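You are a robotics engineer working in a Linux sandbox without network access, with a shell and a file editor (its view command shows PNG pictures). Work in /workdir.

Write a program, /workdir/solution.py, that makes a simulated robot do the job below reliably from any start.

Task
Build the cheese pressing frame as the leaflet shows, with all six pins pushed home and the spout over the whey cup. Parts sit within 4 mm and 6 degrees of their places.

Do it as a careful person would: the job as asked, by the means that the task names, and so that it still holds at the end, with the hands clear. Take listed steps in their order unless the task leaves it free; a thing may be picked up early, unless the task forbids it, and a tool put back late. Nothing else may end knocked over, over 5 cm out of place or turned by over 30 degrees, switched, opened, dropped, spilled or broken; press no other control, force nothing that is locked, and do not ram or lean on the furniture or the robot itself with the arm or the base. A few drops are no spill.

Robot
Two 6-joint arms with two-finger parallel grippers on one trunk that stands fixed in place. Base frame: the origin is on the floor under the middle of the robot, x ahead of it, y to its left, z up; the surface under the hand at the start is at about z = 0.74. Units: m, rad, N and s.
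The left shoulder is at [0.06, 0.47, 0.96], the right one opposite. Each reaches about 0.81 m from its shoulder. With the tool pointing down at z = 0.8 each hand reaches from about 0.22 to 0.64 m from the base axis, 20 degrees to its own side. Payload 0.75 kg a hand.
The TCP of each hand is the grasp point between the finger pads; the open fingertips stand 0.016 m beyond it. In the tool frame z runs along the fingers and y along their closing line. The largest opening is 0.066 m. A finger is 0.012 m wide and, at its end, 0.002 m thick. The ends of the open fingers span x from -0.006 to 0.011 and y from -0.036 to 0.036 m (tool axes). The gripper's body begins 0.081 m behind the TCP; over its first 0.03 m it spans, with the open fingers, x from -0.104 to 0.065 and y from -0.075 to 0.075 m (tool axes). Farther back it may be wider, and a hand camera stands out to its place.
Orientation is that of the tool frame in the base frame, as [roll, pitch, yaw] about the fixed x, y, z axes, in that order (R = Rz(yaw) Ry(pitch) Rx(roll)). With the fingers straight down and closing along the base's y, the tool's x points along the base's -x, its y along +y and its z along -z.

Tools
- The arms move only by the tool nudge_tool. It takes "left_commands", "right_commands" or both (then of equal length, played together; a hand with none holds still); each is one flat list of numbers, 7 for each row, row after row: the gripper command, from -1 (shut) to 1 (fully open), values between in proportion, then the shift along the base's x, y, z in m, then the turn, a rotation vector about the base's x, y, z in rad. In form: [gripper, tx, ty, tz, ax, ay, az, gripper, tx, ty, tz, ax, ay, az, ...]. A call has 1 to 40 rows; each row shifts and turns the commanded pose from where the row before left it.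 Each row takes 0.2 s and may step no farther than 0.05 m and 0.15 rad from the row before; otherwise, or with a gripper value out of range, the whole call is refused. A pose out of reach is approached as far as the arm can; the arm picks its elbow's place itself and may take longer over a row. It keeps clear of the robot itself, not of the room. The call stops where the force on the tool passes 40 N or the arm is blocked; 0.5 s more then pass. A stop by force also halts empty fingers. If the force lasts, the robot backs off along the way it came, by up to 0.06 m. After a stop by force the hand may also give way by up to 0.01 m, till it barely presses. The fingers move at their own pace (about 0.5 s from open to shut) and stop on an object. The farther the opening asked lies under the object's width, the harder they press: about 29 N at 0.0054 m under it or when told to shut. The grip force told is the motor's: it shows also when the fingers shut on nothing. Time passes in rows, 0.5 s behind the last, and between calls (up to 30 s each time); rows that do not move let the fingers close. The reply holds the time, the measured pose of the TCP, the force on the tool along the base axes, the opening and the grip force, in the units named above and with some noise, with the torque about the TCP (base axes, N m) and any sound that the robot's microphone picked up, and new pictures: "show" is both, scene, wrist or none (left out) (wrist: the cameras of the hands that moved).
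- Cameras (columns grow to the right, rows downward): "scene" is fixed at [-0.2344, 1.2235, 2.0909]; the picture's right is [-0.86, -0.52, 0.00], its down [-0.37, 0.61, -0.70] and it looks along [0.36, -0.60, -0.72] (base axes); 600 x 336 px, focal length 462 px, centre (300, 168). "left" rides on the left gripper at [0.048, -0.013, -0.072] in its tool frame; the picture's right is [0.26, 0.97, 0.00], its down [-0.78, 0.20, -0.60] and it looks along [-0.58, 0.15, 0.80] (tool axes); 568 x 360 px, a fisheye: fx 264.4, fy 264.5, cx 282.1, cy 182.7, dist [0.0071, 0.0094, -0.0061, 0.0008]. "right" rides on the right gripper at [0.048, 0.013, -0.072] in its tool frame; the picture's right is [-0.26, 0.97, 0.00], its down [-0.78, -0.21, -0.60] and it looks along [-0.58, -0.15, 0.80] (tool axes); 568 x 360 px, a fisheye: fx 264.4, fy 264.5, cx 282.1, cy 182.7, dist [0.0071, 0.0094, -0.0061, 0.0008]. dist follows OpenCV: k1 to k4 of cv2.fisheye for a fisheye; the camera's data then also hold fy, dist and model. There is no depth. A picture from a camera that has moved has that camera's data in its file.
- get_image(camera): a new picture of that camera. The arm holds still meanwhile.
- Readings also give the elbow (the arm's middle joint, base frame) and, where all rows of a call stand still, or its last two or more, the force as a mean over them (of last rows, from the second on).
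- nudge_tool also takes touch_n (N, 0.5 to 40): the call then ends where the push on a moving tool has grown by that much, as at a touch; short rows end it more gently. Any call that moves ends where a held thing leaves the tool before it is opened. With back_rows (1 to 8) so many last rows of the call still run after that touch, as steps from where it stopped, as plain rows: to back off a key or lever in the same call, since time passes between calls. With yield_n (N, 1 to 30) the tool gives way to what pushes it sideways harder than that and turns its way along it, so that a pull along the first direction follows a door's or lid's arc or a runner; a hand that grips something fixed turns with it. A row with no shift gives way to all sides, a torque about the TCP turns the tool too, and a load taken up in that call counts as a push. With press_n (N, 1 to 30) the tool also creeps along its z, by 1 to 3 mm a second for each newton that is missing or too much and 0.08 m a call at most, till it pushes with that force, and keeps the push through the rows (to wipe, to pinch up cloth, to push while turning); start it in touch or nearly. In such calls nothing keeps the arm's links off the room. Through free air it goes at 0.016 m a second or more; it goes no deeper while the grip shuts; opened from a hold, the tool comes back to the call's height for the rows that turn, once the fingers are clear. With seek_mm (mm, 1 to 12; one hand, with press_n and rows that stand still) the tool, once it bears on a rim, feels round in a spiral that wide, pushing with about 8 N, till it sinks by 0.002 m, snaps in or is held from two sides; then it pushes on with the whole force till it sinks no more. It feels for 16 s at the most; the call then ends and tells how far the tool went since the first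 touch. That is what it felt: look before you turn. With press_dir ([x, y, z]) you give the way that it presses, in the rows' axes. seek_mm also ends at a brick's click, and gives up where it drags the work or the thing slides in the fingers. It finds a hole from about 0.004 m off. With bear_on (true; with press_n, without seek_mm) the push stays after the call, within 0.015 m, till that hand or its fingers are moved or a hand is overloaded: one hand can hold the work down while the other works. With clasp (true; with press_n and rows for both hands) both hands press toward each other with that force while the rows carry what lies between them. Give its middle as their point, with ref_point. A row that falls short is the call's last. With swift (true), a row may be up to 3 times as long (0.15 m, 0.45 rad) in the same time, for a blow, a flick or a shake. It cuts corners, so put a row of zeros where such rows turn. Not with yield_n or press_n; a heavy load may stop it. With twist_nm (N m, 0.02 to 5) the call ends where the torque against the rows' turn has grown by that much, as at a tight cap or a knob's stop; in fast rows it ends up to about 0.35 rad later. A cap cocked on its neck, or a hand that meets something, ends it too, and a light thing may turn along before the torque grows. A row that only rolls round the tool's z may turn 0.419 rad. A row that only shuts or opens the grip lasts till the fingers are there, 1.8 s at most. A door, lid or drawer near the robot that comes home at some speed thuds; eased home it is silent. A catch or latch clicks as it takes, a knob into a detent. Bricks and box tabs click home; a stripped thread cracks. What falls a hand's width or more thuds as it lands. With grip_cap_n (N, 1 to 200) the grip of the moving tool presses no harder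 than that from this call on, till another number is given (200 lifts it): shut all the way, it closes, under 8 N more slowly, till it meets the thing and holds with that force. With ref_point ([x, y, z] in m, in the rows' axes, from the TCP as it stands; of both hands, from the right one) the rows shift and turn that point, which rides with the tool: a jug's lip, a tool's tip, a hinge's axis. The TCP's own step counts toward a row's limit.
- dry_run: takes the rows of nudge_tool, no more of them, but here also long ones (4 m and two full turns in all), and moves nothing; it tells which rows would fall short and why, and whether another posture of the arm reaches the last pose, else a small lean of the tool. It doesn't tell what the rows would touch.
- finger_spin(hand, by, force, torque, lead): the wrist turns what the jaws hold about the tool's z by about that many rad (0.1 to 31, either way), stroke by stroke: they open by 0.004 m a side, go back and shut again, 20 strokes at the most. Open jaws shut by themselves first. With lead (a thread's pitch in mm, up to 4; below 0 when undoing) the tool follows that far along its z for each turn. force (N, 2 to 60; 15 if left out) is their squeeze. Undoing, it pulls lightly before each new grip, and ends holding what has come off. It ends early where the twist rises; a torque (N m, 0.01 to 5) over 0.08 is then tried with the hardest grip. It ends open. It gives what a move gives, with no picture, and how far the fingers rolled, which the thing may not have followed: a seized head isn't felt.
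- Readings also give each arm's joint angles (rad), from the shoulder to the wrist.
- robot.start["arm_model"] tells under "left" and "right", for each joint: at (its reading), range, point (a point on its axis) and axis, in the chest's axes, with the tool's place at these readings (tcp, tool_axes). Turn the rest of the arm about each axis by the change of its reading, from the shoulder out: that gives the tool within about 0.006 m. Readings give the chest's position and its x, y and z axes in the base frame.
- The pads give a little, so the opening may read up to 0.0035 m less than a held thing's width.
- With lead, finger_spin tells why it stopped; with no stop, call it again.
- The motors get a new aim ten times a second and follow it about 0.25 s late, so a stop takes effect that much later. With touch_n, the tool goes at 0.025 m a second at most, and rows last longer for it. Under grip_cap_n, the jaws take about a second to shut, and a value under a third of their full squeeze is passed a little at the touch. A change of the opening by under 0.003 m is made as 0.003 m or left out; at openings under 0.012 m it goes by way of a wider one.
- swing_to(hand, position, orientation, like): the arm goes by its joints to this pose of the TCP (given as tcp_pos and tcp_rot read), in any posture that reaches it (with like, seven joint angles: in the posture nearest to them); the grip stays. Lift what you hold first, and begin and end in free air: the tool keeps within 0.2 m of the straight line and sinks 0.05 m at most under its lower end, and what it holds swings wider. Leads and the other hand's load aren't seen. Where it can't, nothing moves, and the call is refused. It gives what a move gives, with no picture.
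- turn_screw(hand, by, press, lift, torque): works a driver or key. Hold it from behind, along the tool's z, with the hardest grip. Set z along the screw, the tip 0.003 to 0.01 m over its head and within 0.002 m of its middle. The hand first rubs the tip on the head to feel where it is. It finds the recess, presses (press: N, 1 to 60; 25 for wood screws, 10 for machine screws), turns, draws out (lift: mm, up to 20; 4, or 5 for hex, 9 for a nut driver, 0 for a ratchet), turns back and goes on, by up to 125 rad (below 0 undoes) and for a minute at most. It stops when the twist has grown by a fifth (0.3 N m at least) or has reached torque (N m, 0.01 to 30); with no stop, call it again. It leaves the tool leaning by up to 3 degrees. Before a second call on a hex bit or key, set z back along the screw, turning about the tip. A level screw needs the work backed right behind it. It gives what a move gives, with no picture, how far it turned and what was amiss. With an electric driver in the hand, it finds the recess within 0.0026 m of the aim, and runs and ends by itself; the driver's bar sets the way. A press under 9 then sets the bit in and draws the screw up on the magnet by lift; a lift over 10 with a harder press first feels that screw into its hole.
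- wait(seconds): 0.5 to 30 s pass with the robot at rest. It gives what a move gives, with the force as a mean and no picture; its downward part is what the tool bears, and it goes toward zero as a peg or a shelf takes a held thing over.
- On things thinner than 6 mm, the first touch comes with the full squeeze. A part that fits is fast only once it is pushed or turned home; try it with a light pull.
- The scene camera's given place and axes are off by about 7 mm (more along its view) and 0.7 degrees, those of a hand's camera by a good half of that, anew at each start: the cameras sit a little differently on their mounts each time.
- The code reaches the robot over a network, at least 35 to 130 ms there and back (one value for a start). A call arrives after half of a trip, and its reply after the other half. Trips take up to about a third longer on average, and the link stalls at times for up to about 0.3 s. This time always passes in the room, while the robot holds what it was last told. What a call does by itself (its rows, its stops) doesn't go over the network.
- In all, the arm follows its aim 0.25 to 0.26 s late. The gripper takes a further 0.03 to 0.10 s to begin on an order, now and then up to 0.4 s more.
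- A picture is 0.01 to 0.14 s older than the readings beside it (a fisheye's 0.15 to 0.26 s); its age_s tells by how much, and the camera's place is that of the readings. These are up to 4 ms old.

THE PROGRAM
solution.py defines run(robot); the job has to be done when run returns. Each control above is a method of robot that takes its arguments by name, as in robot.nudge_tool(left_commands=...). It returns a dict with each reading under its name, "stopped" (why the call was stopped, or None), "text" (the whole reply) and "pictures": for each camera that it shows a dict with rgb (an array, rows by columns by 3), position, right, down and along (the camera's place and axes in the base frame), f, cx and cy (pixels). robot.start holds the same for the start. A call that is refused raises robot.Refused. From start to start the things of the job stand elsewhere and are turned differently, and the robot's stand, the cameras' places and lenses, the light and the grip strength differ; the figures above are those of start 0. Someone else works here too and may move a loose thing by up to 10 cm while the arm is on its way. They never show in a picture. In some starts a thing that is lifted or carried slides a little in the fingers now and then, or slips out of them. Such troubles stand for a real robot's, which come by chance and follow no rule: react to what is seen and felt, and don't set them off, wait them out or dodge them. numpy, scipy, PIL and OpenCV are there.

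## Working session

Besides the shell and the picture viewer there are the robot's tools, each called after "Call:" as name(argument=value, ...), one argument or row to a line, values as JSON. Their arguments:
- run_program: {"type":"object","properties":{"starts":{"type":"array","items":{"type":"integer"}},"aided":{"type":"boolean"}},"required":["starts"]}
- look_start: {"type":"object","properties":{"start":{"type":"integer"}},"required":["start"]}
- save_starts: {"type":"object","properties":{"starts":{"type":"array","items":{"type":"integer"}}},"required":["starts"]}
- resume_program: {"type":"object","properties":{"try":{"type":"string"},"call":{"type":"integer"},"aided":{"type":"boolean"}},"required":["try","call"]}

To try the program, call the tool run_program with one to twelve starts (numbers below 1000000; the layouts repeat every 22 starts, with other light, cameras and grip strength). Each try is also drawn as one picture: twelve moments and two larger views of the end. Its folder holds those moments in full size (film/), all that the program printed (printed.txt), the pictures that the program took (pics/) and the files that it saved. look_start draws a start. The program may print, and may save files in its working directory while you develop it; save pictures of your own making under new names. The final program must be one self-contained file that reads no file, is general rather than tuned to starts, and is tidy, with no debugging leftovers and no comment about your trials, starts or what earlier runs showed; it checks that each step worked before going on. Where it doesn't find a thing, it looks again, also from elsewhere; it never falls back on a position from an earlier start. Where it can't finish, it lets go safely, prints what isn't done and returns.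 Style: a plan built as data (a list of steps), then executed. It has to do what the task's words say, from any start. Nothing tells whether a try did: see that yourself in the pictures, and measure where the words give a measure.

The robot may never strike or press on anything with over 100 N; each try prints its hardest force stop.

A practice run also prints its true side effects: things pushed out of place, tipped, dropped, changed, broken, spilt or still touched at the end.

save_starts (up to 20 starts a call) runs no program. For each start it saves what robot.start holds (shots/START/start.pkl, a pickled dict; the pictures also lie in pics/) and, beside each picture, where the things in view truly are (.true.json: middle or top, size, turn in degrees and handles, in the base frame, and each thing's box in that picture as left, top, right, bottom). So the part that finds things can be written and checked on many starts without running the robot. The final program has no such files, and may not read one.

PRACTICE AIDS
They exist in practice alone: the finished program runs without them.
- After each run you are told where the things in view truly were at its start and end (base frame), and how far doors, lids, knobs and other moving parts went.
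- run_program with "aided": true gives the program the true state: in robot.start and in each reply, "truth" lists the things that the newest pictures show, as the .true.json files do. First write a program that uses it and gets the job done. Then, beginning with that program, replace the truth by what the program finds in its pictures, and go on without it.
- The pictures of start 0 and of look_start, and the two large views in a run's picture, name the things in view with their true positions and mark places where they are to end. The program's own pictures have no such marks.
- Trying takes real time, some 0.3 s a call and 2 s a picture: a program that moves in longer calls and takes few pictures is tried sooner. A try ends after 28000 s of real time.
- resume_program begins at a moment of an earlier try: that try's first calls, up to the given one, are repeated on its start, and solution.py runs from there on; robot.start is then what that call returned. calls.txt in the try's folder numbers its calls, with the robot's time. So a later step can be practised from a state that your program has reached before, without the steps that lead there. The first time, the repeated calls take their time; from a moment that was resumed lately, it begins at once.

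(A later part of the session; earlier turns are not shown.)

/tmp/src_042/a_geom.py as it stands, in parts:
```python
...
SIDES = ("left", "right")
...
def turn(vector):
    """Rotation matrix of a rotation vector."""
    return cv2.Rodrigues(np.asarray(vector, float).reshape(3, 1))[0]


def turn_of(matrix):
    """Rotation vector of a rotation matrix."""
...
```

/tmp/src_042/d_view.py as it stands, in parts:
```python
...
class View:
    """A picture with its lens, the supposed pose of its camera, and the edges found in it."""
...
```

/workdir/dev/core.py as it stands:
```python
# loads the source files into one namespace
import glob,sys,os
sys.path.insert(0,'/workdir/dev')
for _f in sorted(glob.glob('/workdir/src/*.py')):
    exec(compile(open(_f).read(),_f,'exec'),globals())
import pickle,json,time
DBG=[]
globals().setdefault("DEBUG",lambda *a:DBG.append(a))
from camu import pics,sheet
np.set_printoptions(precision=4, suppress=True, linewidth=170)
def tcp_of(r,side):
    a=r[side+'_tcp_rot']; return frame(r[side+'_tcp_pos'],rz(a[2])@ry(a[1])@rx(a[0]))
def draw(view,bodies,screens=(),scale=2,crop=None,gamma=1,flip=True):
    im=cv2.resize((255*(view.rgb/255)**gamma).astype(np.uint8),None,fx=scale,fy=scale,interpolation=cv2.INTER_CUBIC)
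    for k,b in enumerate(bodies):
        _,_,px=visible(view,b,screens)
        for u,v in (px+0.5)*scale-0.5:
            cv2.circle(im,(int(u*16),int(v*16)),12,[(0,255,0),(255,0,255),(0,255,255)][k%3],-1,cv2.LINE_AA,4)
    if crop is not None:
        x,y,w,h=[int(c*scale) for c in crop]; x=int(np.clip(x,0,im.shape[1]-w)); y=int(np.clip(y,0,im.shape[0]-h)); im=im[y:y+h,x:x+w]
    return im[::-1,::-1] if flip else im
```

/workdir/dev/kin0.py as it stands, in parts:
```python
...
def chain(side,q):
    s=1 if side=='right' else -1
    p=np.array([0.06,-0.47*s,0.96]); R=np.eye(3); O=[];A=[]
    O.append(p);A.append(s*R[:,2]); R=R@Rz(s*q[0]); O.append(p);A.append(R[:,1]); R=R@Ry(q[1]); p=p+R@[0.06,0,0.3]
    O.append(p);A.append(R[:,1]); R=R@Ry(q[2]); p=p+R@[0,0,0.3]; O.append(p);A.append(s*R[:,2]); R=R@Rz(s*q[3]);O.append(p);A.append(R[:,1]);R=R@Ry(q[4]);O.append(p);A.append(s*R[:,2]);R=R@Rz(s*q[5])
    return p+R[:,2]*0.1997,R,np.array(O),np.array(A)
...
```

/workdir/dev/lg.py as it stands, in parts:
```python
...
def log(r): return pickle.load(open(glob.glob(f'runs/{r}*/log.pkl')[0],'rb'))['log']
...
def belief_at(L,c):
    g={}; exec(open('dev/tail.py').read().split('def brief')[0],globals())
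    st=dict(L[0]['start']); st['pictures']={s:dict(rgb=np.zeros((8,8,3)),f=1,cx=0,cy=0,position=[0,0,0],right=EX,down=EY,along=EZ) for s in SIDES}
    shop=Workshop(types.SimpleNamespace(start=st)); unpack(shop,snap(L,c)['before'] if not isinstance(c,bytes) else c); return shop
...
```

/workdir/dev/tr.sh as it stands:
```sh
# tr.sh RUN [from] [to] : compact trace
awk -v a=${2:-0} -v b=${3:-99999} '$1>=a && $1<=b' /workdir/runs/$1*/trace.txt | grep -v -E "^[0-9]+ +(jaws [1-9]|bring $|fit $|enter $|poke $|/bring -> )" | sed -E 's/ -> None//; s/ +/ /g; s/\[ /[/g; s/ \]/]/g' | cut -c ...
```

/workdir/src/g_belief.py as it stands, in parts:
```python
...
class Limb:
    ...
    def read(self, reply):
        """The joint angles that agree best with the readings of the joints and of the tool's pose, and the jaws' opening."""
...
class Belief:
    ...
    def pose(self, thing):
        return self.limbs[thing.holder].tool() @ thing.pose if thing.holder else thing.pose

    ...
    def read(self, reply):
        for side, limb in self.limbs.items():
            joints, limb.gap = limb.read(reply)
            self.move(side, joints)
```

```bash
cd /workdir; cat src/h_finder.py
```

```text
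# ---------------------------------------------------------------- finding things

# Colours as warmth, greenness and lightness (logarithms; the table sets the white balance): means and spreads.
COLOURS = {
    "white": ((0.0, 0.01, 0.3), (0.14, 0.07, 0.45)), "brown": ((0.53, 0.025, -0.3), (0.24, 0.06, 0.55)),
    "pale": ((0.5, 0.1, 0.05), (0.24, 0.07, 0.3)), "cheese": ((0.4, 0.14, 0.15), (0.25, 0.1, 0.4)),
    "blue": ((-0.8, 0.0, -0.2), (0.24, 0.08, 0.42)), "yellow": ((0.88, 0.3, -0.4), (0.35, 0.14, 0.5)),
    "dark": ((-0.02, 0.01, -0.7), (0.14, 0.06, 0.35)), "red": ((0.87, -0.32, -0.25), (0.3, 0.14, 0.45)),
}
LYING = np.array([[0, 0, 1.0], [1, 0, 0], [0, 1, 0]])


def scattered(features, count):
    """Indices of rows that lie far apart."""
    chosen, apart = [], np.full(len(features), np.inf)
    for _ in range(min(count, len(features))):
        chosen.append(int(np.argmax(apart)))
        apart = np.minimum(apart, np.linalg.norm(features - features[chosen[-1]], axis=1))
    return chosen


class Kind:
    """How a kind of thing looks, and how it lies on the table."""

    def __init__(self, name, colour, sweep, rotation=np.eye(3), count=1, coloured=lambda x, y, z: True):
        """The sweep is the range of turns on the table, in degrees, that a search has to try."""
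        self.name, self.shape, self.colour, self.sweep, self.count = name, SHAPES[name], colour, sweep * DEG, count
        low, high = self.shape.bounds
        points = np.random.default_rng(0).uniform(low - 9 * MM, high + 9 * MM, (12000, 3))
        depth, painted = self.shape.distance(points), coloured(*points.T / MM)
        core, halo = points[painted & (depth < -1.2 * MM)], points[painted & (depth > 5 * MM) & (depth < 9 * MM)]
        self.core, self.halo = core[:40], halo[scattered(halo, 80)]
        turned = self.shape.skeleton @ rotation.T
        middle = (turned.min(0) + turned.max(0)) / 2
        self.resting = frame([-middle[0], -middle[1], -turned[:, 2].min()], rotation)

    def at(self, x, y, yaw):
        return frame([x, y, TABLE], rz(yaw)) @ self.resting

    def stencil(self):
        """Some of the level edges that show from above when it lies: their points and headings."""
        eye = carry(inverse(self.resting), [0.01, 0.02, 3.0])
        points, tangents = self.shape.edges(eye)
        keep = ~self.shape.hides(eye, points + self.resting[2, :3] * 0.6 * MM)
        points, tangents = carry(self.resting, points), tangents @ self.resting[:3, :3].T
        keep &= (np.abs(tangents[:, 2]) < 0.4) & (points[:, 2] > 0.5 * MM) & (points[:, 2] < 0.07)
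        points, headings = points[keep], np.arctan2(tangents[keep, 1], tangents[keep, 0])
        chosen = scattered(np.column_stack([points, 0.01 * np.cos(2 * headings), 0.01 * np.sin(2 * headings)]), 48)
        return points[chosen], headings[chosen]

    def yaws(self):
        reach = np.linalg.norm(self.stencil[0][:, :2], axis=1).max()
        count = max(1, int(self.sweep / min(0.006 / reach, 12 * DEG)))
        return (np.arange(count) / count - 0.5) * self.sweep

    def doubt(self, wide):
        """How far its pose may differ from a supposed one on the table. Pins and the peg may lie on other things."""
        height, tilt = {"pin": (6 * MM, 10 * DEG), "peg": (3 * MM, 0.5 * DEG)}.get(self.name, (0.3 * MM, 0.3 * DEG))
        return spread([wide, wide, height], [tilt, tilt, wide / MM * DEG])


KINDS = {kind.name: kind for kind in (
    Kind("base", "brown", 120, coloured=lambda x, y, z: (z < 18) & (x > -64)),
    Kind("pin rest", "white", 180), Kind("guide bar", "brown", 180), Kind("lever", "brown", 360),
    Kind("tall post", "pale", 360, LYING), Kind("short post", "pale", 360, LYING), Kind("plunger", "white", 360, LYING),
    Kind("dish", "white", 360), Kind("mould", "cheese", 0, coloured=lambda x, y, z: (z > 34) & (np.hypot(x, y) < 18)),
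    Kind("follower", "blue", 0), Kind("cup", "yellow", 0), Kind("peg", "yellow", 0), Kind("large weight", "dark", 0),
    Kind("middling weight", "dark", 0), Kind("small weight", "dark", 0),
    Kind("pin", "red", 360, count=6, coloured=lambda x, y, z: x < -2),
)}


class Overhead:
    """A view laid flat at a few levels, telling how near each cell is to an edge of each heading."""

    CELL, HEADINGS, BORDER = 3 * MM, 12, 56
    LEVELS = np.array([5, 11, 18, 27, 40, 58]) * MM

    def __init__(self, shot):
        self.shot, self.view = shot, shot.view
        centre = self.view.pose[:2, 3] + 0.3 * self.view.pose[:2, 2]
        self.xs, self.ys = (np.arange(max(c - 0.38, low), min(c + 0.38, high), self.CELL)
                            for c, low, high in zip(centre, (0.1, -0.75), (0.95, 0.8)))
        self.grid = np.stack(np.meshgrid(self.xs, self.ys, [TABLE], indexing="ij"), -1)[:, :, 0]
        self.pixels = [self.view.project(self.grid + EZ * level) for level in self.LEVELS]
        self.nearness, self.likeness = functools.cache(self._nearness), functools.cache(self._likeness)

    def _nearness(self, level):
        view, pixels = self.view, self.pixels[level]
        along_x, along_y = np.gradient(pixels, axis=(0, 1))
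        area = np.abs(along_x[..., 0] * along_y[..., 1] - along_x[..., 1] * along_y[..., 0])
        distances = view.lookup(view.chamfer().transpose(1, 2, 0), pixels)
        maps = []
        for angle in np.arange(self.HEADINGS) * np.pi / self.HEADINGS:
            tangent = np.cos(angle) * along_x + np.sin(angle) * along_y
            bins = np.rint(np.arctan2(tangent[..., :1], -tangent[..., 1:]) / np.pi * View.BINS).astype(int) % View.BINS
            width = np.maximum(0.8 * area / (np.linalg.norm(tangent, axis=-1) + 1e-9), 1.1)
            maps.append(np.exp(-0.5 * (np.take_along_axis(distances, bins, 2)[..., 0] / width) ** 2))
        maps = np.array(maps, np.float32)
        return np.pad((maps - 0.5 * maps.mean(0)) * view.shows(pixels), ((0, 0), (self.BORDER,) * 2, (self.BORDER,) * 2))

    def _likeness(self, level, colour):
        pixels = self.pixels[level]
        return np.pad((self.shot.likeness(pixels, colour) * self.view.shows(pixels)).astype(np.float32), self.BORDER)

    def propose(self, kind, count):
        """The best few poses for a kind of thing lying on the table."""
        (points, headings), core = kind.stencil, carry(kind.resting, kind.core[:16])
        levels, core_levels = (np.abs(p[:, 2:] - self.LEVELS).argmin(1) for p in (points, core))
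        rows, columns = self.grid.shape[:2]
        best, best_yaw = np.zeros((rows, columns), np.float32), np.zeros((rows, columns))
        for yaw in kind.yaws():
            cells, core_cells = (np.rint(p @ rz(yaw)[:2].T / self.CELL).astype(int) + self.BORDER for p in (points, core))
            bins = np.rint((headings + yaw) / np.pi * self.HEADINGS).astype(int) % self.HEADINGS
            edge = sum(self.nearness(level)[k, i:i + rows, j:j + columns] for level, k, (i, j) in zip(levels, bins, cells))
            fill = sum(self.likeness(level, kind.colour)[i:i + rows, j:j + columns] for level, (i, j) in zip(core_levels, core_cells))
            score = edge / len(points) * np.minimum(fill / len(core) / 0.4, 1)
            best_yaw[score > best] = yaw
            np.maximum(best, score, out=best)
        for _ in range(count):
            i, j = np.unravel_index(np.argmax(best), best.shape)
            if best[i, j] < 0.18:
                return
            best[max(i - 3, 0):i + 4, max(j - 3, 0):j + 4] = 0
            yield kind.at(self.xs[i], self.ys[j], best_yaw[i, j])


@dataclass(eq=False)
class Candidate:
    """A thing that a picture seems to show."""
    kind: Kind
    start: np.ndarray
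    found: Fit
    whole: float
    merit: float

    @property
    def pose(self):
        return nudged(self.start, self.found.step)


class Shot:
    """A picture of a hand's camera, taken at the pose that the belief holds, and what can be learned from it."""

    def __init__(self, belief, side, picture):
        self.belief, self.side, self.view = belief, side, View(picture)
        limb = belief.limbs[side]
        belief.move(side, limb.joints_at(self.view.pose))
        self.open = self.view.free.copy()
        self._mask_fingers()
        red, green, blue = np.log(self.view.smooth + 10).transpose(2, 0, 1)
        self.tones = np.dstack([red - blue, green - (red + blue) / 2, (red + green + blue) / 3])
        table = (self.beyond > 0) & (red - blue < -0.12) & (np.abs(self.tones[..., 1]) < 0.12) & (blue > 4.5)
        self.clipped = self.view.smooth.max(2) > 247
        if table.sum() > 6000:
            limb.table_tone[2] = np.median(self.tones[table, 2])
        if (table & ~self.clipped).sum() > 6000:
            limb.table_tone[:2] = np.median(self.tones[table & ~self.clipped, :2], axis=0)
        self.tones -= (limb.table_tone - (-0.31, 0.03, 0)) * (0.6, 0.6, 1)

    def _mask_fingers(self):
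        limb, view = self.belief.limbs[self.side], self.view
        view.pose = limb.mount
        grid = np.stack(np.meshgrid(np.arange(0.5, view.width, 2), np.arange(0.5, view.height, 2)), -1)
        eye = limb.mount[:3, 3]
        hidden = finger_shape(limb.gap).hides(eye, eye + 0.2 * view.rays(grid.reshape(-1, 2)), 0.6 * MM)
        hidden = cv2.resize(hidden.reshape(grid.shape[:2]).astype(np.uint8), (view.width, view.height))
        self.beyond = self.open & (1 - hidden)
        self.refresh()

    def refresh(self, thing=None):
        """Brings the view up to the belief. Only a thing in this hand can lie in front of the fingers."""
        self.view.pose = self.belief.camera(self.side)
        self.view.free = self.open if thing is not None and thing.holder == self.side else self.beyond

    def screens(self, but=None):
        belief = self.belief
        bodies = [Body(thing.shape, belief.pose(thing)) for thing in belief.things if thing is not but and not thing.lost]
        if but is not None and but.holder == self.side:
            bodies.append(belief.hand_bodies(self.side)[0])
        return bodies + belief.hand_bodies(other_side(self.side)) + belief.table.fixtures

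    def likeness(self, pixels, colour):
        """How well pixels match a colour. Overexposed ones may be paler."""
        (mean, wide), tones = np.array(COLOURS[colour]), self.view.lookup(self.tones, pixels)
        plain, pale = ((((tones - mean * fade) / wide) ** 2).sum(-1) for fade in (1, np.array([0.5, 0.7, 1])))
        return np.exp(-0.5 * np.where(self.view.lookup(self.clipped, pixels), np.minimum(plain, pale), plain))

    def well_placed(self, thing_pose, shape):
        """Whether the camera is near enough to a thing, and high enough over it, to judge what it is."""
        ray = self.view.pose[:3, 3] - carry(thing_pose, shape.ball[0])
        return np.linalg.norm(ray) < 0.46 and unit(ray)[2] > 0.72

    def _in_sight(self, points, screens, margin=0.0):
        seen, eye = self.view.shows(self.view.project(points)), self.view.pose[:3, 3]
        for screen in screens:
            into = inverse(screen.pose)
            seen &= ~screen.shape.hides(carry(into, eye), carry(into, points), margin)
        return seen

    def colouring(self, kind, pose, screens):
        """How much of the thing is in sight, how well that has its colour, and how much the colour spills over."""
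        body = Body(kind.shape, pose)
        screens = in_the_way(self.view, body, screens)
        core, halo = carry(pose, kind.core), carry(pose, kind.halo)
        seen = self._in_sight(core, screens)
        fill = self.likeness(self.view.project(core[seen]), kind.colour).mean() if seen.any() else 0.0
        whole = min(seen.mean(), self.view.shows(self.view.project(carry(pose, kind.shape.skeleton))).mean())
        beside = self._in_sight(2 * halo - self.view.pose[:3, 3], screens + [body], 3 * MM)
        spill = np.sort(self.likeness(self.view.project(halo[beside]), kind.colour))[-3:].mean() if beside.any() else 0.0
        return whole, fill, spill

    def map_table(self):
        """Notes where the picture shows the bare table."""
        table = self.belief.table
        self.refresh()
        pixels = self.view.project(table.grid)
        warmth, greenness, lightness = self.view.lookup(self.tones, pixels).transpose(2, 0, 1)
        near = self.view.shows(pixels) & (np.linalg.norm(table.grid - self.view.pose[:3, 3], axis=2) < 0.6)
        table.seen |= near
        table.bare |= near & (warmth < -0.13) & (np.abs(greenness - 0.02) < 0.08) & (lightness > -0.4)
        for base in self.belief.of_kind("base"):
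            table.place_fixtures(base.pose[:3, 3])

    def calibrate(self):
        """Finds the camera's place on the hand from the edges of the fingers."""
        belief, limb = self.belief, self.belief.limbs[self.side]
        self.view.free = self.open
        slopes = belief.tool_slopes(self.side) - belief.camera_slopes(self.side, limb.tool()[:3, 3])
        found = fit(self.view, belief.hand_bodies(self.side)[0], belief.doubt(slopes), [], belief.rng)
        if found and found.agreement > 0.6:
            belief.absorb(slopes, found.information, found.pull, spread(0.3 * MM, 0.4 * DEG))
        self._mask_fingers()

    def learn(self, thing, found):
        belief, origin = self.belief, self.belief.pose(thing)[:3, 3]
        floor = 0.05 * MM + 0.0012 * np.linalg.norm(origin - self.view.pose[:3, 3])
        belief.absorb(belief.slopes(thing) - belief.camera_slopes(self.side, origin), found.information, found.pull,
                      spread(floor, floor / thing.shape.ball[1]))
        thing.sightings += 1

    def track(self, thing, slack=None):
        """Fits a known thing, if need be with some slack, and learns from it. True if it shows, False if it should but does not."""
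        belief, pose, kind = self.belief, self.belief.pose(thing), KINDS[thing.kind]
        self.refresh(thing)
        prior = belief.doubt(belief.slopes(thing) - belief.camera_slopes(self.side, pose[:3, 3]))
        loose = not (thing.holder or thing.fitted or thing.kind == "base")
        slacks = [np.zeros((6, 6))] + ([slack] * 2 if slack is not None else [kind.doubt(4 * MM)] * loose)
        screens, fits, verdict = self.screens(thing), [], None
        for slack in slacks:
            found = fit(self.view, Body(thing.shape, pose), prior + slack, screens, belief.rng)
            if found is None or found.extent < 12:
                break
            whole, fill, _ = self.colouring(kind, nudged(pose, found.step), screens)
            surprise = found.step @ np.linalg.solve(prior + slack, found.step)
            if found.weakest > 0.3 and surprise < 40 and (fill > 0.08 or whole < 0.3 or not loose):
                fits.append((found.agreement - 0.06 * slack.any(), found, slack))
            verdict = False if whole >= 0.8 or loose and found.extent > 60 and found.agreement < 0.22 else None
            if fits and fits[-1][0] > 0.62 or loose and verdict is None:
                break
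        merit, found, slack = max(fits, key=lambda one: one[0], default=(0, None, None))
        if merit < (0.46 if thing.holder or len(slacks) > 2 else 0.54):
            return verdict
        belief.loosen(thing, slack)
        self.learn(thing, found)
        return True

    def track_all(self, slacks):
        """Fits all things, the large and sure ones first, and returns what track() says of each."""
        things = [thing for thing in self.belief.things if not thing.lost]
        things.sort(key=lambda thing: (thing.kind != "base", thing in slacks, -thing.shape.ball[1]))
        return {thing: self.track(thing, slacks.get(thing)) for thing in things}

    def candidates(self, overhead, kind):
        belief, screens = self.belief, self.screens()
        for pose in overhead.propose(kind, 2 * kind.count + 1):
            if belief.occupied(kind.name, pose):
                continue
            camera = belief.doubt(belief.camera_slopes(self.side, pose[:3, 3]))
            found = fit(self.view, Body(kind.shape, pose), camera + kind.doubt(30 * MM), screens, belief.rng,
                        camera + kind.doubt(2.5 * MM))
            if found and found.extent > 14:
                whole, fill, spill = self.colouring(kind, nudged(pose, found.step), screens)
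                merit = found.agreement - 1.5 * max(0.62 - found.weakest, 0) - max(0.45 - fill, 0) - 0.25 * max(spill - 0.4, 0) * (kind.name not in FIXED)
                yield Candidate(kind, pose, found, whole, merit)

    def discover(self, names, merit=0.66, whole=0.96):
        """Looks for missing things of these kinds and adds those that show clearly."""
        belief = self.belief
        self.refresh()
        names = [name for name in names if belief.missing(name)]
        overhead = Overhead(self) if names else None
        found = [one for name in names for one in self.candidates(overhead, KINDS[name])]
        claimed = []
        for one in sorted(found, key=lambda one: -(one.merit - 0.5) * one.found.extent):
            name = one.kind.name
            if one.merit < merit - 0.08 or not belief.missing(name) or belief.occupied(name, one.pose, claimed):
                continue
            plain = one.whole >= whole and self.well_placed(one.pose, one.kind.shape)
            if one.merit > merit and (one.whole > 0.6 if name in FIXED else plain):
                thing = belief.add(name, one.start, one.kind.doubt(30 * MM))
                self.learn(thing, one.found)
            else:
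                claimed.append(Body(one.kind.shape, one.pose))
                belief.hints.append(one)
        self.refresh()
```

```bash
cd /workdir; cat src/j_scene.py; cat /tmp/t3.py; cat dev/plan1.py
```

```text
# ---------------------------------------------------------------- collisions and routes

def skin(shape, spacing):
    """Points about the spacing apart on the surface of a shape, its corners among them."""
    low, high = shape.bounds
    points = np.random.default_rng(0).uniform(low - 2 * MM, high + 2 * MM, (20000, 3))
    for _ in range(2):
        depth = shape.distance(points)
        slope = np.column_stack([shape.distance(points + 1e-5 * axis) - depth for axis in np.eye(3)])
        points = points - unit(slope) * depth[:, None]
    points = np.vstack([shape.skeleton, points[np.abs(shape.distance(points)) < 0.3 * MM]])
    chosen, apart = [], np.full(len(points), np.inf)
    while apart.max() > 0.75 * spacing:
        chosen.append(np.argmax(apart))
        apart = np.minimum(apart, np.linalg.norm(points - points[chosen[-1]], axis=1))
    return points[chosen]


@functools.cache
def part_skin(kind):
    return skin(SHAPES[kind], 12 * MM)


@functools.cache
def hand_skin():
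    """Points on the hand with its fingers shut, the way each one moves as they open, and the room each one needs."""
    tips = [(x, sign * y, 16) for x in (-1.6, 3.2, 8.1) for y in (0.01, 2.5) for sign in (1, -1)]
    fine, coarse, palm = skin(finger_shape(0.001), 6 * MM), skin(finger_shape(0.001), 13 * MM), skin(PALM, 22 * MM)
    fingers = np.vstack([fine[fine[:, 2] > -0.012], coarse[coarse[:, 2] <= -0.012]])
    fingers[:, 1] -= 0.5 * MM * np.sign(fingers[:, 1])
    fingers = np.vstack([np.array(tips) * MM, fingers])
    points = np.vstack([fingers, palm])
    opening = np.concatenate([np.sign(fingers[:, 1]) / 2, np.zeros(len(palm))])[:, None] * EY
    return points, opening, np.interp(-points[:, 2], [-0.012, 0.04, 0.08, 0.2], np.array([0.8, 3, 6, 12]) * MM)


def arm_bodies(belief, side):
    """One arm and its hand, as obstacles."""
    limb = belief.limbs[side]
    _, elbow, wrist = limb.chain.links(limb.joints + limb.offsets)
    links = Shape(20)
    links.tube(limb.chain.shoulder / MM, elbow[0] / MM, 60)
    links.tube(elbow[0] / MM, wrist[0] / MM, 48)
    return [Body(links, np.eye(4))] + belief.hand_bodies(side)


class Scene:
    """The obstacles for one arm, as the belief has them now. Alone, it counts on the other arm making way if that can."""

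    FAR = 30 * MM

    def __init__(self, belief, side, without=(), alone=False, ghosts=()):
        self.belief, self.side, self.limb = belief, side, belief.limbs[side]
        self.things = {thing: Body(thing.shape, belief.pose(thing)) for thing in belief.things
                       if not thing.lost and thing.holder != side and thing not in without}
        self.fixtures = [*belief.table.fixtures, *belief.table.beyond, *ghosts, Body(SHAPES["robot"], frame(self.limb.chain.shoulder))]
        self.other = [] if alone and belief.held(other_side(side)) in (None, *without) else arm_bodies(belief, other_side(side))

    def distances(self, points, bodies):
        """For rows of points the distance of each to the nearest body, if that is near."""
        flat = np.ascontiguousarray(points.reshape(-1, 3).T)
        best, low, high = np.full(flat.shape[1], 1.0), flat.min(1), flat.max(1)
        for body in bodies:
            middle = carry(body.pose, body.shape.ball[0])
            half = np.abs(body.pose[:3, :3]) @ (body.shape.bounds[1] - body.shape.ball[0]) + 2.5 * self.FAR
            if (middle + half > low).all() and (middle - half < high).all():
                near = np.flatnonzero((np.abs(flat - middle[:, None]) < half[:, None]).all(0))
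                own = body.pose[:3, :3].T @ (flat[:, near] - body.pose[:3, 3:])
                best[near] = np.minimum(best[near], body.shape.distance(own.T))
        return best.reshape(points.shape[:-1])

    def room(self, joints, gap, load=None):
        """The room to spare, up to FAR, at true joint angles: from the table, and from everything else.

        The load is a kind of part and its pose in the tool's frame.
        """
        tools, elbows, wrists = self.limb.chain.links(joints)
        points, opening, needs = hand_skin()
        hand = points + opening * np.reshape(gap, (-1, 1, 1))
        hand = hand @ tools[:, :3, :3].transpose(0, 2, 1) + tools[:, None, :3, 3]
        fore = wrists[:, None] + np.linspace(0, 1, 8)[:, None] * (elbows - wrists)[:, None]
        bodies = list(self.things.values())
        points, needs = np.concatenate([hand, fore], 1), np.concatenate([needs, np.full(8, 55 * MM)])
        table = (points[..., 2] - TABLE - needs).min(1)
        rest = (self.distances(points, bodies + self.fixtures) - needs).min(1)
        if self.other:
            rest = np.minimum(rest, (self.distances(points[:, ::-2], self.other) - needs[::-2]).min(1) - 15 * MM)
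        if load:
            poses = tools @ load[1]
            points = part_skin(load[0]) @ poses[:, :3, :3].transpose(0, 2, 1) + poses[:, None, :3, 3]
            rest = np.minimum(rest, self.distances(points, bodies + self.fixtures + self.other).min(1))
            table = np.minimum(table, points[..., 2].min(1) - TABLE)
        return np.minimum(table, self.FAR), np.minimum(rest, self.FAR)

    def route(self, goal, gap):
        """Waypoints (true joint angles) of a free way from where the arm is to the goal, or None.

        Edges between drawn nodes are checked as the search comes upon them, and cost the more the tighter they are.
        """
        chain, rng, held = self.limb.chain, self.belief.rng, self.belief.held(self.side)
        load = held and (held.kind, held.pose)
        ends = np.array([self.limb.joints + self.limb.offsets, goal])
        tools = chain.links(ends)[0]
        end_room = np.minimum(*self.room(ends, gap, load))

        def toll(joints):
            poses, room = chain.links(joints)[0], np.minimum(*self.room(joints, gap, load))
            wanted = np.min([np.linalg.norm(poses[:, :3, 3] - tool[:3, 3], axis=1) / 4 + 0.025 * np.abs(joints - end).max(1)
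                             + there - 2 * MM for tool, end, there in zip(tools, ends, end_room)], axis=0).clip(max=22 * MM)
            tipped = (poses @ held.pose)[:, 2, 2] < 0.6 if held and held.kind in ("cup", "dish", "mould") else False
            return np.where((room < np.minimum(wanted, 4 * MM)) | tipped, np.inf, 0.003 * (np.maximum(wanted - room, 0) / MM) ** 2)

        def detour(joints, wide):
            """A node near these joint angles that is clear of everything, if there is one."""
            pose = chain.pose(joints)
            poses = np.repeat(pose[None], 24, 0)
            inward = unit((chain.shoulder - pose[:3, 3]) * (1, 1, 0))
            shifts = rng.uniform(0, wide, (24, 1)) * EZ + rng.uniform(0, wide, (24, 1)) ** 2 / wide * inward + rng.normal(0, wide / 8, (24, 3))
            poses[:, :3, 3] += shifts
            drawn = chain.solve(poses)
            drawn[:, 3:] = np.where(rng.random((24, 1)) < 0.5, joints[3:], drawn[:, 3:])
            costs = np.linalg.norm(shifts, axis=1) + 0.03 * chain.strain(drawn) + toll(drawn) + 10 * (self.FAR - np.minimum(*self.room(drawn, gap, load)))
            return drawn[np.argsort(costs)[:min(np.isfinite(costs).sum(), 1)]]

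        def ways_out(end, tool):
            """Nodes to which the hand gets from an end most freely, and some high above it."""
            shifts = np.vstack([0.05 * EZ, 0.12 * EZ, -0.06 * tool[:3, 2], 0.07 * unit(rng.normal(0.9 * EZ, 1, (24, 3)))])
            drawn = chain.solve(np.array([shifted(tool, shift) for shift in shifts]))
            lines = end + np.array([0.15, 0.3, 0.5, 0.75, 1])[:, None, None] * (drawn - end)
            costs = toll(lines.reshape(-1, 6)).reshape(5, -1).sum(0) + 0.01 * chain.strain(drawn) + 0.02 * (np.arange(len(drawn)) > 2)
            return np.vstack([drawn[np.argsort(costs)[:3]], end + np.outer([0.3, 0.55], [0, -1, 0, 0, 0.5, 0])])

        raised = np.vstack([ways_out(end, tool) for end, tool in zip(ends, tools)])
        nodes, tolls, best = np.vstack([ends, raised[np.isfinite(chain.strain(raised) + toll(raised))]]), {}, None
        for turn_count in range(240):
            lengths = np.linalg.norm((nodes[:, None] - nodes) * (0.5, 0.5, 0.4, 0.15, 0.2, 0.12), axis=2)
            costs = lengths + 0.03 + 0.02 * turn_count * lengths ** 2
            for (i, j), paid in tolls.items():
                costs[i, j] = costs[j, i] = lengths[i, j] + 0.03 + paid
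            previous = dijkstra(costs, indices=1, return_predecessors=True)[1]
            if previous[0] < 0:
                nodes = np.vstack([nodes, detour(nodes[rng.integers(len(nodes), size=2)].mean(0), 0.3)])
                continue
            path = [0]
            while path[-1] != 1:
                path.append(previous[path[-1]])
            edges = [tuple(sorted(edge)) for edge in zip(path, path[1:])]
            unknown = [edge for edge in edges if edge not in tolls]
            if not unknown:
                best = nodes[path]
                if sum(tolls[edge] for edge in edges) < 0.02 + 0.005 * turn_count:
                    break
            i, j = max(unknown, key=lengths.__getitem__) if unknown else max(edges, key=tolls.get)
            line = np.linspace(nodes[i], nodes[j], int(lengths[i, j] / 0.014) + 2)
            paid = toll(line)
            tolls[i, j] = paid.max()
            if paid.max() > 0.02 and (np.isfinite(paid.max()) or turn_count % 4 == 3):
                nodes = np.vstack([nodes, detour(line[rng.choice(np.flatnonzero(paid == paid.max()))], 0.12 + 0.002 * turn_count)])
        return best
import sys; sys.path.insert(0,'/workdir/dev')
from lg import *
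np.set_printoptions(precision=2,suppress=True,linewidth=160)
for run in ('044','045'):
  L=log(run); last=None; rows={s:[] for s in SIDES}
  print([k for k in next(e for e in L if e['kind']=='get_image')['r']][:30]) if run=='044' else 0
  shop=belief_at(L,next(e['call'] for e in L if e['kind']=='snap'))
  for e in L:
    if e['kind']=='nudge_tool': last=e['r']
    if e['kind']=='get_image' and last:
        s=e['kw']['camera']; p=dict(e['pic']); p['rgb']=np.zeros((8,8,3)); cam=View(p).pose
        limb=shop.belief.limbs[s]; q,_=limb.read(last); T=limb.chain.pose(q)
        r,pi,y=last[s+'_tcp_rot']; R=frame(last[s+'_tcp_pos'],rz(y)@ry(pi)@rx(r))
        rows[s].append((T,R,cam))
  for s in SIDES:
    for name,k in (('read',0),('tcp',1)):
        M=[inverse(r[k])@r[2] for r in rows[s]]; m=M[0]
        for _ in range(3): m=nudged(m,np.mean([step_to(m,x) for x in M],0))
        D=np.array([step_to(r[k]@m,r[2]) for r in rows[s]])*[1e3,1e3,1e3,57,57,57]
        print(run,s,name,len(M),'mount',m[:3,3]*1e3,'base-frame mean',D.mean(0),'sd',D.std(0))
    D=np.array([step_to(r[1],r[0]) for r in rows[s]])*[1e3,1e3,1e3,57,57,57]; print('   read-tcp',D.mean(0),D.std(0))
# offline plan-level flow with teleporting skills
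from plan0 import *
class Fake(Workshop):
    def __init__(s,b): s.belief=b; s.parts={'base':b.of_kind('base')[0]}; s.hands={}; s.out=[]
    def find(s,*a): pass
    def recover(s): s.out.append('!!')
    def next_move(s,step):
        m=super().next_move(step); s.m=m; return m
    def take(s,t,pick,berth=None):
        t.pose=inverse(pick.grip.tool); t.holder=pick.side; t.grip=pick.grip; s.out.append(f"{t.kind[:2]}{pick.side[0].upper()}{'>' if s.m.spot else ''}{s.m.cost:.1f}")
    def put(s,t,spot): t.pose=spot.pose; t.holder=None; s.belief.lay_pins()
    def fit(s,t,step):
        seat=s.seat(step)
        if step.until and leaves_room(t.holder,t.grip):
            l=s.belief.limbs[t.holder]; l.joints=l.chain.solve(seat.pose@t.grip.tool)[0]-l.offsets; l.gap=0.01; s.parts[step.name]=t; s.out.append(f'(y{t.grip.tool[1,3]*1e3:.0f},z{t.grip.tool[1,2]:.1f},x{t.grip.tool[1,0]:.1f})')
        elif step.until: t.holder=None; t.pose=seat.pose@frame([0,0,0.0017],rx(0.17)); s.out.append('tip')
        else: s.release(t,step)
    def release(s,t,step): t.holder=None; t.pose=s.seat(step).pose; t.fitted=True; s.parts[step.name]=t
if __name__=='__main__':
  for n in map(int,sys.argv[1:]):
    b=full(n); s=Fake(b); s.TRIES=5; t0=time.time()
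    try:
        with contextlib.redirect_stdout(None): s.work()
    except Hopeless as e: s.out.append(str(e))
    print(n,' '.join(s.out),round(time.time()-t0),flush=True)
```

```bash
cd /workdir; cat > /tmp/t4.py <<'E'
import sys; sys.path.insert(0,'/workdir/dev')
from lg import *
np.set_printoptions(precision=2,suppress=True,linewidth=160)
for run in ('044','045'):
  L=log(run); last=None; rows={s:[] for s in SIDES}
  shop=belief_at(L,next(e['call'] for e in L if e['kind']=='snap'))
  for e in L:
    if e['kind']=='nudge_tool': last=e['r']
    if e['kind']=='get_image' and last:
        s=e['kw']['camera']; p=dict(e['pic']); p['rgb']=np.zeros((8,8,3)); cam=View(p).pose
        limb=shop.belief.limbs[s]; q,_=limb.read(last); T=limb.chain.pose(q)
        rows[s].append((T,cam))
  for s in SIDES:
    A=np.vstack([np.hstack([T[:3,:3],np.eye(3)]) for T,c in rows[s]]); y=np.concatenate([c[:3,3]-T[:3,3] for T,c in rows[s]])
    x=np.linalg.lstsq(A,y,rcond=None)[0]; r=(y-A@x).reshape(-1,3)*1e3
    R=np.array([turn_of(T[:3,:3].T@c[:3,:3]) for T,c in rows[s]]); m=turn(R.mean(0)); D=np.array([turn_of(c[:3,:3]@(T[:3,:3]@m).T) for T,c in rows[s]])*1e3
    print(run,s,len(r),'mount',x[:3]*1e3,'bias',x[3:]*1e3,'sd',r.std(0),'max',np.abs(r).max(0),'rot mrad mean',D.mean(0),'sd',D.std(0),'max',np.abs(D).max(0))
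E
python /tmp/t4.py
```

```text
044 left 135 mount [ 48.3 -12.8 -72.4] bias [ 0.5 -0.2 -0. ] sd [0.1 0.2 0.2] max [0.4 0.5 0.6] rot mrad mean [ 0.4 -1.3  0.3] sd [0.5 0.5 0.6] max [1.4 2.6 2. ]
044 right 88 mount [ 47.8  12.7 -71.6] bias [ 0.1  0.4 -1.8] sd [0.2 0.2 0.2] max [0.5 0.5 0.5] rot mrad mean [ 0.3 -1.3 -0.5] sd [0.5 0.5 0.5] max [1.5 2.6 1.7]
045 left 39 mount [ 48.4 -12.8 -72.5] bias [-0.1 -0.7 -0.1] sd [0.1 0.2 0.2] max [0.4 0.5 0.4] rot mrad mean [-0.6 -0.3  0. ] sd [0.5 0.6 0.5] max [1.4 1.6 1. ]
045 right 21 mount [ 48.3  12.9 -72.6] bias [ 0.5 -0.2 -1.8] sd [0.2 0.2 0.2] max [0.3 0.3 0.4] rot mrad mean [-0.5 -0.1  0.1] sd [0.3 0.6 0.6] max [1.1 1.6 1.2]
```

```bash
cd /workdir; grep -H -A2 " seek" runs/0[2-4]*/trace.txt | cut -c1-200 | head -60
```

```text
runs/030_start33/trace.txt:818   seek  -> None the right tool went since the first touch: [0.0019, 0.0019, -0.0073] stopped in row 3 (right hand): it sank and bears again, or is held from two sides; t
runs/030_start33/trace.txt-819   push  -> None 0.4N err[ 0.2  0.3  9.4  0.8 -0.3  0.1]
runs/030_start33/trace.txt-820   push  -> None 4.8N err[-1.8 -2.6  0.4 -0.4  0.1  0.2]
--
runs/045_start67/trace.txt:138   seek  -> None the left tool went since the first touch: [-0.0023, 0.0017, -0.0014]
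runs/045_start67/trace.txt-140  jaws 33.8m -> None 33.7
runs/045_start67/trace.txt-142  glide  !! Setback('the left arm was held up')
```

```bash
cd /workdir; bash dev/tr.sh 045 100 260 | cut -c1-170
```

```text
100 glide err[2.1 -1.4 1.7 -0.2 -0.5 -0.2]
101 push 0.7N err[0.5 0.1 -0.3 0. -0.2 -0.1]
104 glide err[-0. -0.7 -0.4 0.2 -0.4 -0.2]
105 look l 3 dtool [-0.2 -0.8 0.2]
105 ==== STEP tall post call 105
105 next_move tall post -> move tall post 0.0 
105 take tall post left c0.0+0.0 w26 gap46 z[0 87 -50] x[0 50 87] at[0 -8 86] [61.5 38.6 75.3]
107 travel_to err[0.4 -1.4 -0.3 0.1 0. -0.1]
109 look l 8 dtool [-0.1 -0.4 -0.3]
111 glide err[1.3 -0.5 1.7 -0.1 -0.5 0.1]
112 look l 7 dtool [-0.4 -0.5 -0.]
113 glide err[0.3 -0.1 -1. -0. 0. 0.2]
114 steer err[0.4 -0.3 1.2 0.1 0. 0.]
115 steer err[-0. 1. -0.1 0.2 0.2 0.1]
116 jaws 0.0m 25.4
117 glide err[-2.4 0.2 -3.2 0.2 0.3 -0.]
118 look l 6 held:True dtool [-0.3 -0.5 -0.] dheld [-0.7 0.5 0.8 0.8 0.1 -0.7]
120 travel_to err[0.3 0.5 -0.8 0.2 0.2 0.2]
121 look l 7 held:True dtool [-0.5 -0.3 0.3] dheld [-0.3 -0.7 -0.4 -0.1 -0.3 0.5]
122 glide err[0.3 1.3 -0.8 -0. -0.1 0.]
123 look l 9 held:True dtool [0.2 -0.7 0.3] dheld [0.1 -0.1 -0. -0.1 0. 0.1]
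123 steady 
124 steer err[0.7 -1.2 0.2 0.1 0.2 -0.1]
125 steer err[2. -0.7 2.9 -0.2 -0.2 0.1]
126 steer err[-0.5 -0.3 -0.5 -0.2 -0.2 0.2]
127 push 0.4N err[2.2 -0.9 7.1 -0.7 0. 0.4]
128 push 2.5N err[2. -0.9 0.9 -0.7 -0. 0.3]
128 slide 28.0m -> 34.7m 
130 glide err[1.2 -0.2 1.5 -0.6 -0.4 0.1]
131 look l 8 held:True dtool [-0.3 -0.7 0.1] dheld [-1.1 0.5 -2. -0. -1.6 -0.3]
131 steady 
132 steer err[-1.1 0.2 1.9 0.9 -0.8 -0.]
133 steer err[-1.1 -0.5 0.9 0.6 -1.5 0.1]
134 steer err[-0.3 -0. -0.4 0.6 -1.6 0.]
135 push 0.4N err[1.6 -0.7 6.7 -0.3 -0.3 -0.]
136 push 2.5N err[1.8 -0.3 1. -0.6 -0.2 0.1]
136 slide 28.0m -> 34.4m 
138 seek the left tool went since the first touch: [-0.0023, 0.0017, -0.0014]
142 glide !! Setback('the left arm was held up')
142 /fit !! Setback('the left arm was held up')
142 SETBACK the left arm was held up
142 ==== STEP tall post call 142
142 next_move tall post -> move tall post 0.0 
142 take tall post left c0.0+0.0 w26 gap46 z[0 87 -50] x[0 50 87] at[0 -8 86] None
143 travel_to err[-2.8 -0.8 -7.3 0.1 0.5 -0.3]
145 look l 8 dtool [-0.7 -0.2 0.1]
147 glide err[0.2 0.4 -0.2 -0. 0.2 -0.1]
148 look l 9 dtool [-0.2 -0.5 0.4]
149 glide err[-1. -0.6 0.7 -0.2 -0. 0.3]
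150 steer err[1.2 -0.4 0.2 -0.1 0.4 0.4]
151 steer err[-0.2 -0.6 -0.4 0.1 0.3 0.1]
152 jaws 0.0m 25.4
153 look l 6 held:True dtool [0. -0.5 -0.1] dheld [-2.5 0.4 -2.3 -0.3 -1.7 -0.]
156 glide err[-0.9 1.4 -0.4 -0. 0.2 0.1]
157 look l 9 dtool [0.3 -0.1 -0.1]
157 review -> True off[0.2 1.6 1.3] rot[-1. -0. -0.7] h1.3
157 ==== STEP right socket pin call 157
157 next_move pin -> move pin 0.2 
157 take pin left c0.0+0.0 w16 gap36 z[50 0 -87] x[-87 0 -50] at[-16 0 12] [35.1 -0.8 74.8]
160 travel_to err[1.9 -0.9 0.5 0.1 0. 0.2]
162 look l 10 dtool [-1.6 -1.2 1.]
164 glide err[0.5 1.5 -1.7 -0.1 0.2 -0.1]
165 look l 7 dtool [-0.7 -1. 0.7]
166 glide err[0.5 -2.5 2.3 -0.3 -0.1 -0.1]
167 steer err[-0.3 2.9 -3.1 0.3 0.1 -0.4]
168 steer err[0.4 1. -0.1 -0.2 -0.2 -0.3]
169 jaws 0.0m 14.5
170 glide err[0.5 0.3 0.3 -0.1 -0.3 0.1]
171 look l 8 held:True dtool [-1. -0.8 0.] dheld [-0.9 0. -0.3 -0.1 0.5 -0.1]
173 travel_to err[0. 2.7 -3.3 0.5 0.2 0.2]
174 look l 10 held:True dtool [-0.8 -0.8 0.6] dheld [0.3 -0.1 -0.5 -0.1 0.1 -0.1]
175 glide err[0.6 -3.2 3.5 -0.6 -0. -0.]
176 look l 11 held:True dtool [0.7 -0.4 0.1] dheld [0.1 0. -0.1 0. 0.1 0.]
176 steady 
177 steer err[-1.4 1. -2.3 -0.7 0.3 -0.1]
178 steer err[-0. 0.2 0.1 -0.8 0.2 -0.2]
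179 steer err[-0.8 -0.3 0.1 -0.9 0.2 -0.3]
180 push 0.4N err[2.9 1.5 0.9 -0.2 -0.2 0.1]
181 push 0.4N err[2.8 1.8 0.5 -0.1 -0. 0.2]
181 slide 25.0m -> 22.2m 
182 push 0.4N err[2.3 1.6 0.7 -0.2 0. 0.1]
183 push 0.4N err[2.5 1.6 1.3 -0.1 -0. 0.1]
184 push 0.4N err[-0.6 0.3 0.1 0.1 -0.1 0.1]
184 slide 0.5m -> 1.1m 
187 glide err[0.5 0.3 3. -0.1 -0.5 -0.1]
188 look l 11 dtool [-0.6 -0.2 0.6]
188 review -> True off[-1.4 -0.6 0.4] rot[0. -2.7 0.2] h1.4
188 ==== STEP left socket pin call 188
188 next_move pin -> move pin 1.9 
188 take pin right c0.0+0.2 w16 gap36 z[60 0 -80] x[80 0 60] at[-23 0 8] [62.5 -40.5 74.8]
192 travel_to err[-0.2 0. -0. -0.1 0.1 -0.1]
193 look r 7 dtool [0.2 0.2 -1.4]
195 glide err[-0.6 -0.9 0.3 0.1 -0.1 0.]
196 look r 2 dtool [0.4 0.4 -0.7]
197 glide err[-0. -1.1 -0.5 -0. 0.1 0.1]
198 steer err[-0.4 -0.4 0.4 0.1 0.1 -0.5]
199 steer err[-0.7 0.7 -0.6 0.2 0.1 -0.5]
200 jaws 0.0m 14.5
201 glide err[1. -0.1 0.4 -0.3 0.1 0.]
202 look r 2 held:True dtool [0.4 0.7 -0.4] dheld [1.1 0. 0.5 -0.1 0.1 0.1]
204 travel_to err[-0.4 -0.2 0.8 0.2 0.2 0.1]
205 look r 5 held:True dtool [-2.6 0.4 -0.8] dheld [0.6 0.1 -1.3 -0.1 2.7 0.1]
206 glide err[0.4 -0.6 -0.4 -0.3 -0.3 -0.3]
207 look r 5 held:True dtool [-0.4 -0.9 -0.6] dheld [0.1 0. -0.2 -0. 0.2 0.]
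207 steady 
208 steer err[0.7 -0.5 -0.7 -0.3 -0.3 -0.4]
209 steer err[-0.7 -0.3 -0.5 -0.2 -0.4 -0.4]
210 steer err[-0.5 -0.4 0.2 -0.2 -0.4 -0.4]
211 push 0.4N err[-2.5 2. 0.1 0. -0. 0.5]
212 push 0.7N err[-1.6 2. 1.5 0.1 0. 0.4]
213 push 2.2N err[-1.5 2.3 1.7 -0. -0.1 0.4]
214 push 4.0N err[-1.3 3.4 1.6 0.3 -0. 0.3]
214 slide 25.0m -> 38.9m 
216 glide err[1.5 0.9 3.4 0.4 -0.1 0.1]
217 look r 5 held:True dtool [-1.5 0.2 -1.3] dheld [0.2 0.2 -0.4 -0.1 1.2 0.4]
217 steady 
218 steer err[-3.9 0.2 2. 0.3 -0.5 -0.8]
219 steer err[-4.5 -1.4 1.4 0. -0.4 -0.8]
220 steer err[-10.6 -0.8 2.4 -0.1 -0.1 -0.8]
221 steer err[-9.3 -1.7 2.7 -0.2 -0.2 -0.9]
222 steer err[-9. -1.4 3.5 -0.1 -0.2 -0.9]
223 steer err[-9.7 -2.1 3.3 0.5 -0.5 -0.8]
224 steer err[-11. -2.3 2.1 0.1 -0.3 -0.8]
225 push 0.4N err[4.3 -3.4 -2.7 -0.2 0. -0.5]
226 push 0.4N err[-4.7 1.8 -3.5 -0.3 0. 0.1]
227 push 1.0N err[-1.6 0.9 -1.8 -0.2 0.2 -0.1]
228 push 2.6N err[-1.5 1.3 -1.7 -0.2 0.2 -0.1]
229 push 4.0N err[-1.4 1.6 -2.1 -0.3 -0. 0.2]
229 slide 25.0m -> 39.4m 
231 glide err[0.3 -0.2 0.1 -0.2 -0.2 -0.2]
232 look r 5 held:True dtool [-0.9 -0.1 -0.6] dheld [-0.2 0. -0. -0. -0.4 0.]
232 steady 
233 steer err[-3.4 -0.3 1.2 -0.1 0.1 0.1]
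234 steer err[-4.9 -1.1 -0. -0.1 0.2 0.]
235 steer err[-8.7 -1.4 1.3 0.1 0.1 0.1]
236 steer err[-8.4 -2. 0.8 -0.1 0.1 0.]
237 steer err[-8.6 -1.7 1.2 0.1 0.2 0.]
238 steer err[-9. -1.9 0.7 -0. 0.2 0.]
239 steer err[-9.7 -1.4 1.2 0.1 0.3 0.]
240 push 0.4N err[3.3 -2.1 -2.3 -0.1 -0. -0.3]
241 push 0.4N err[-5.1 2.5 -3.8 -0.1 0.1 0.3]
242 push 1.1N err[-1.8 1. -2. -0.2 -0. 0.3]
243 push 2.7N err[-1.2 1.2 -1.6 0.3 0.2 -0.1]
244 push 4.0N err[-1.5 1.2 -3.5 -0.3 -0.3 0.3]
244 slide 25.0m -> 39.5m 
246 glide err[0. -0.2 -0.7 0. -0. 0.3]
247 look r 4 -guide bar held:True dtool [-0.4 -0.2 -0.4] dheld [0.2 -0. -0.1 -0. 2.1 0.1]
247 steady 
248 steer err[-5.2 0.7 1.5 0.1 -1.3 -1.5]
249 steer err[-6.1 -0.5 1.1 0.1 -1.3 -1.5]
250 steer err[-10.5 -2.2 0.7 -0.2 -1.2 -1.6]
251 steer err[-10.1 -1.8 1.5 -0.5 -1.1 -1.6]
252 steer err[-10. -1.4 3.1 -0.3 -1.1 -1.6]
253 steer err[-11.2 -3.1 0.9 0.1 -1.3 -1.5]
254 steer err[-12.6 -1.6 1.6 -0.3 -1.1 -1.5]
255 push 0.4N err[5. -4.5 -2.1 -0.3 -0. -0.8]
256 push 0.4N err[-3.1 1.3 -2.8 -0.3 -0. 0.2]
257 push 0.8N err[-1.7 1. -0.7 0.5 0.6 -0.4]
258 push 2.3N err[-1.1 0.9 -1.6 -0.3 -0.2 -0.1]
259 push 4.0N err[-1.8 1.5 -1.9 0.2 0.4 -0.3]
259 slide 25.0m -> 38.8m 
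```

```bash
cd /workdir; sed -n 1,60p dev/lg.py | cut -c1-220; ls runs | tail -30
```

```text
from core import *
import glob,zlib,types
os.chdir('/workdir')
def log(r): return pickle.load(open(glob.glob(f'runs/{r}*/log.pkl')[0],'rb'))['log']
def pic(L,c):
    p=dict(next(e for e in L if e['kind']=='get_image' and e['call']==c)['pic']); p['rgb']=cv2.imdecode(p['rgb'],1); return p
def snap(L,c): return next(e for e in L if e['kind']=='snap' and e['call']==c)
def overlay(L,c,scale=1,crop=None,lines=True,focus=None,size=(240,180),gamma=0.85):
    s=snap(L,c); v=View(pic(L,c)); v.pose=s['camera']
    B=[Body(SHAPES[k],p) for k,p,r,h in s['things']]; H=[Body(finger_shape(g),t) for t,g in s['tools'].values()]
    if focus is not None:
        k,p,*_=next((t for t in s['things'] if t[3]),None) if focus[0]=='held' else min((t for t in s['things'] if t[0]==focus[0]),key=lambda t:np.linalg.norm(t[1][:3,3]-v.pose[:3,3]))
        px=v.project(carry(p,np.array(focus[1])*MM)); crop=(px[0]-size[0]/2,px[1]-size[1]/2,*size)
    return np.ascontiguousarray(draw(v,B+H if lines else [],B+H,scale=scale,crop=crop,gamma=gamma))
def belief_at(L,c):
    g={}; exec(open('dev/tail.py').read().split('def brief')[0],globals())
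    st=dict(L[0]['start']); st['pictures']={s:dict(rgb=np.zeros((8,8,3)),f=1,cx=0,cy=0,position=[0,0,0],right=EX,down=EY,along=EZ) for s in SIDES}
    shop=Workshop(types.SimpleNamespace(start=st)); unpack(shop,snap(L,c)['before'] if not isinstance(c,bytes) else c); return shop
if __name__=='__main__':
    # lg.py RUN calls... [s=scale] [raw] [f=kind:x,y,z] [w=W,H]
    L=log(sys.argv[1]); o=dict(a.split('=') for a in sys.argv[2:] if '=' in a); C=[int(a) for a in sys.argv[2:] if a.isdigit()]
    f=o.get('f'); f=f and (f.split(':')[0].replace('_',' '),eval(f.split(':')[1]) if ':' in f else (0,0,0))
    ims=[overlay(L,c,float(o.get('s',2 if f else 1)),lines=l,focus=f,size=eval(o.get('w','240,180'))) for l in ((False,) if 'raw' in sys.argv else (False,True) if 'both' in sys.argv else (True,)) for c in C]
    sheet(ims,'v/a.png',int(o.get('c',min(len(ims),len(C) if 'both' in sys.argv and len(C)>1 else 3 if f else 2))),C*2)
def shop_at(r,c):
    d=pickle.load(open(glob.glob(f'runs/{r}*/log.pkl')[0],'rb')); return belief_at(d['log'],d['ck'][c])
016_start33
017_start33
018_start33
019_start33
020_start33
021_start33
022_start33
023_start33
024_start33
025_start33
026_start33
027_start33
028_start33
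029_start33
030_start33
031_start33
032_start33
033_start33
034_start33
035_start33
036_start33
037_start44
038_start47
039_start48
041_start45
041_start46
042_start46
043_start68
044_start68
045_start67
```

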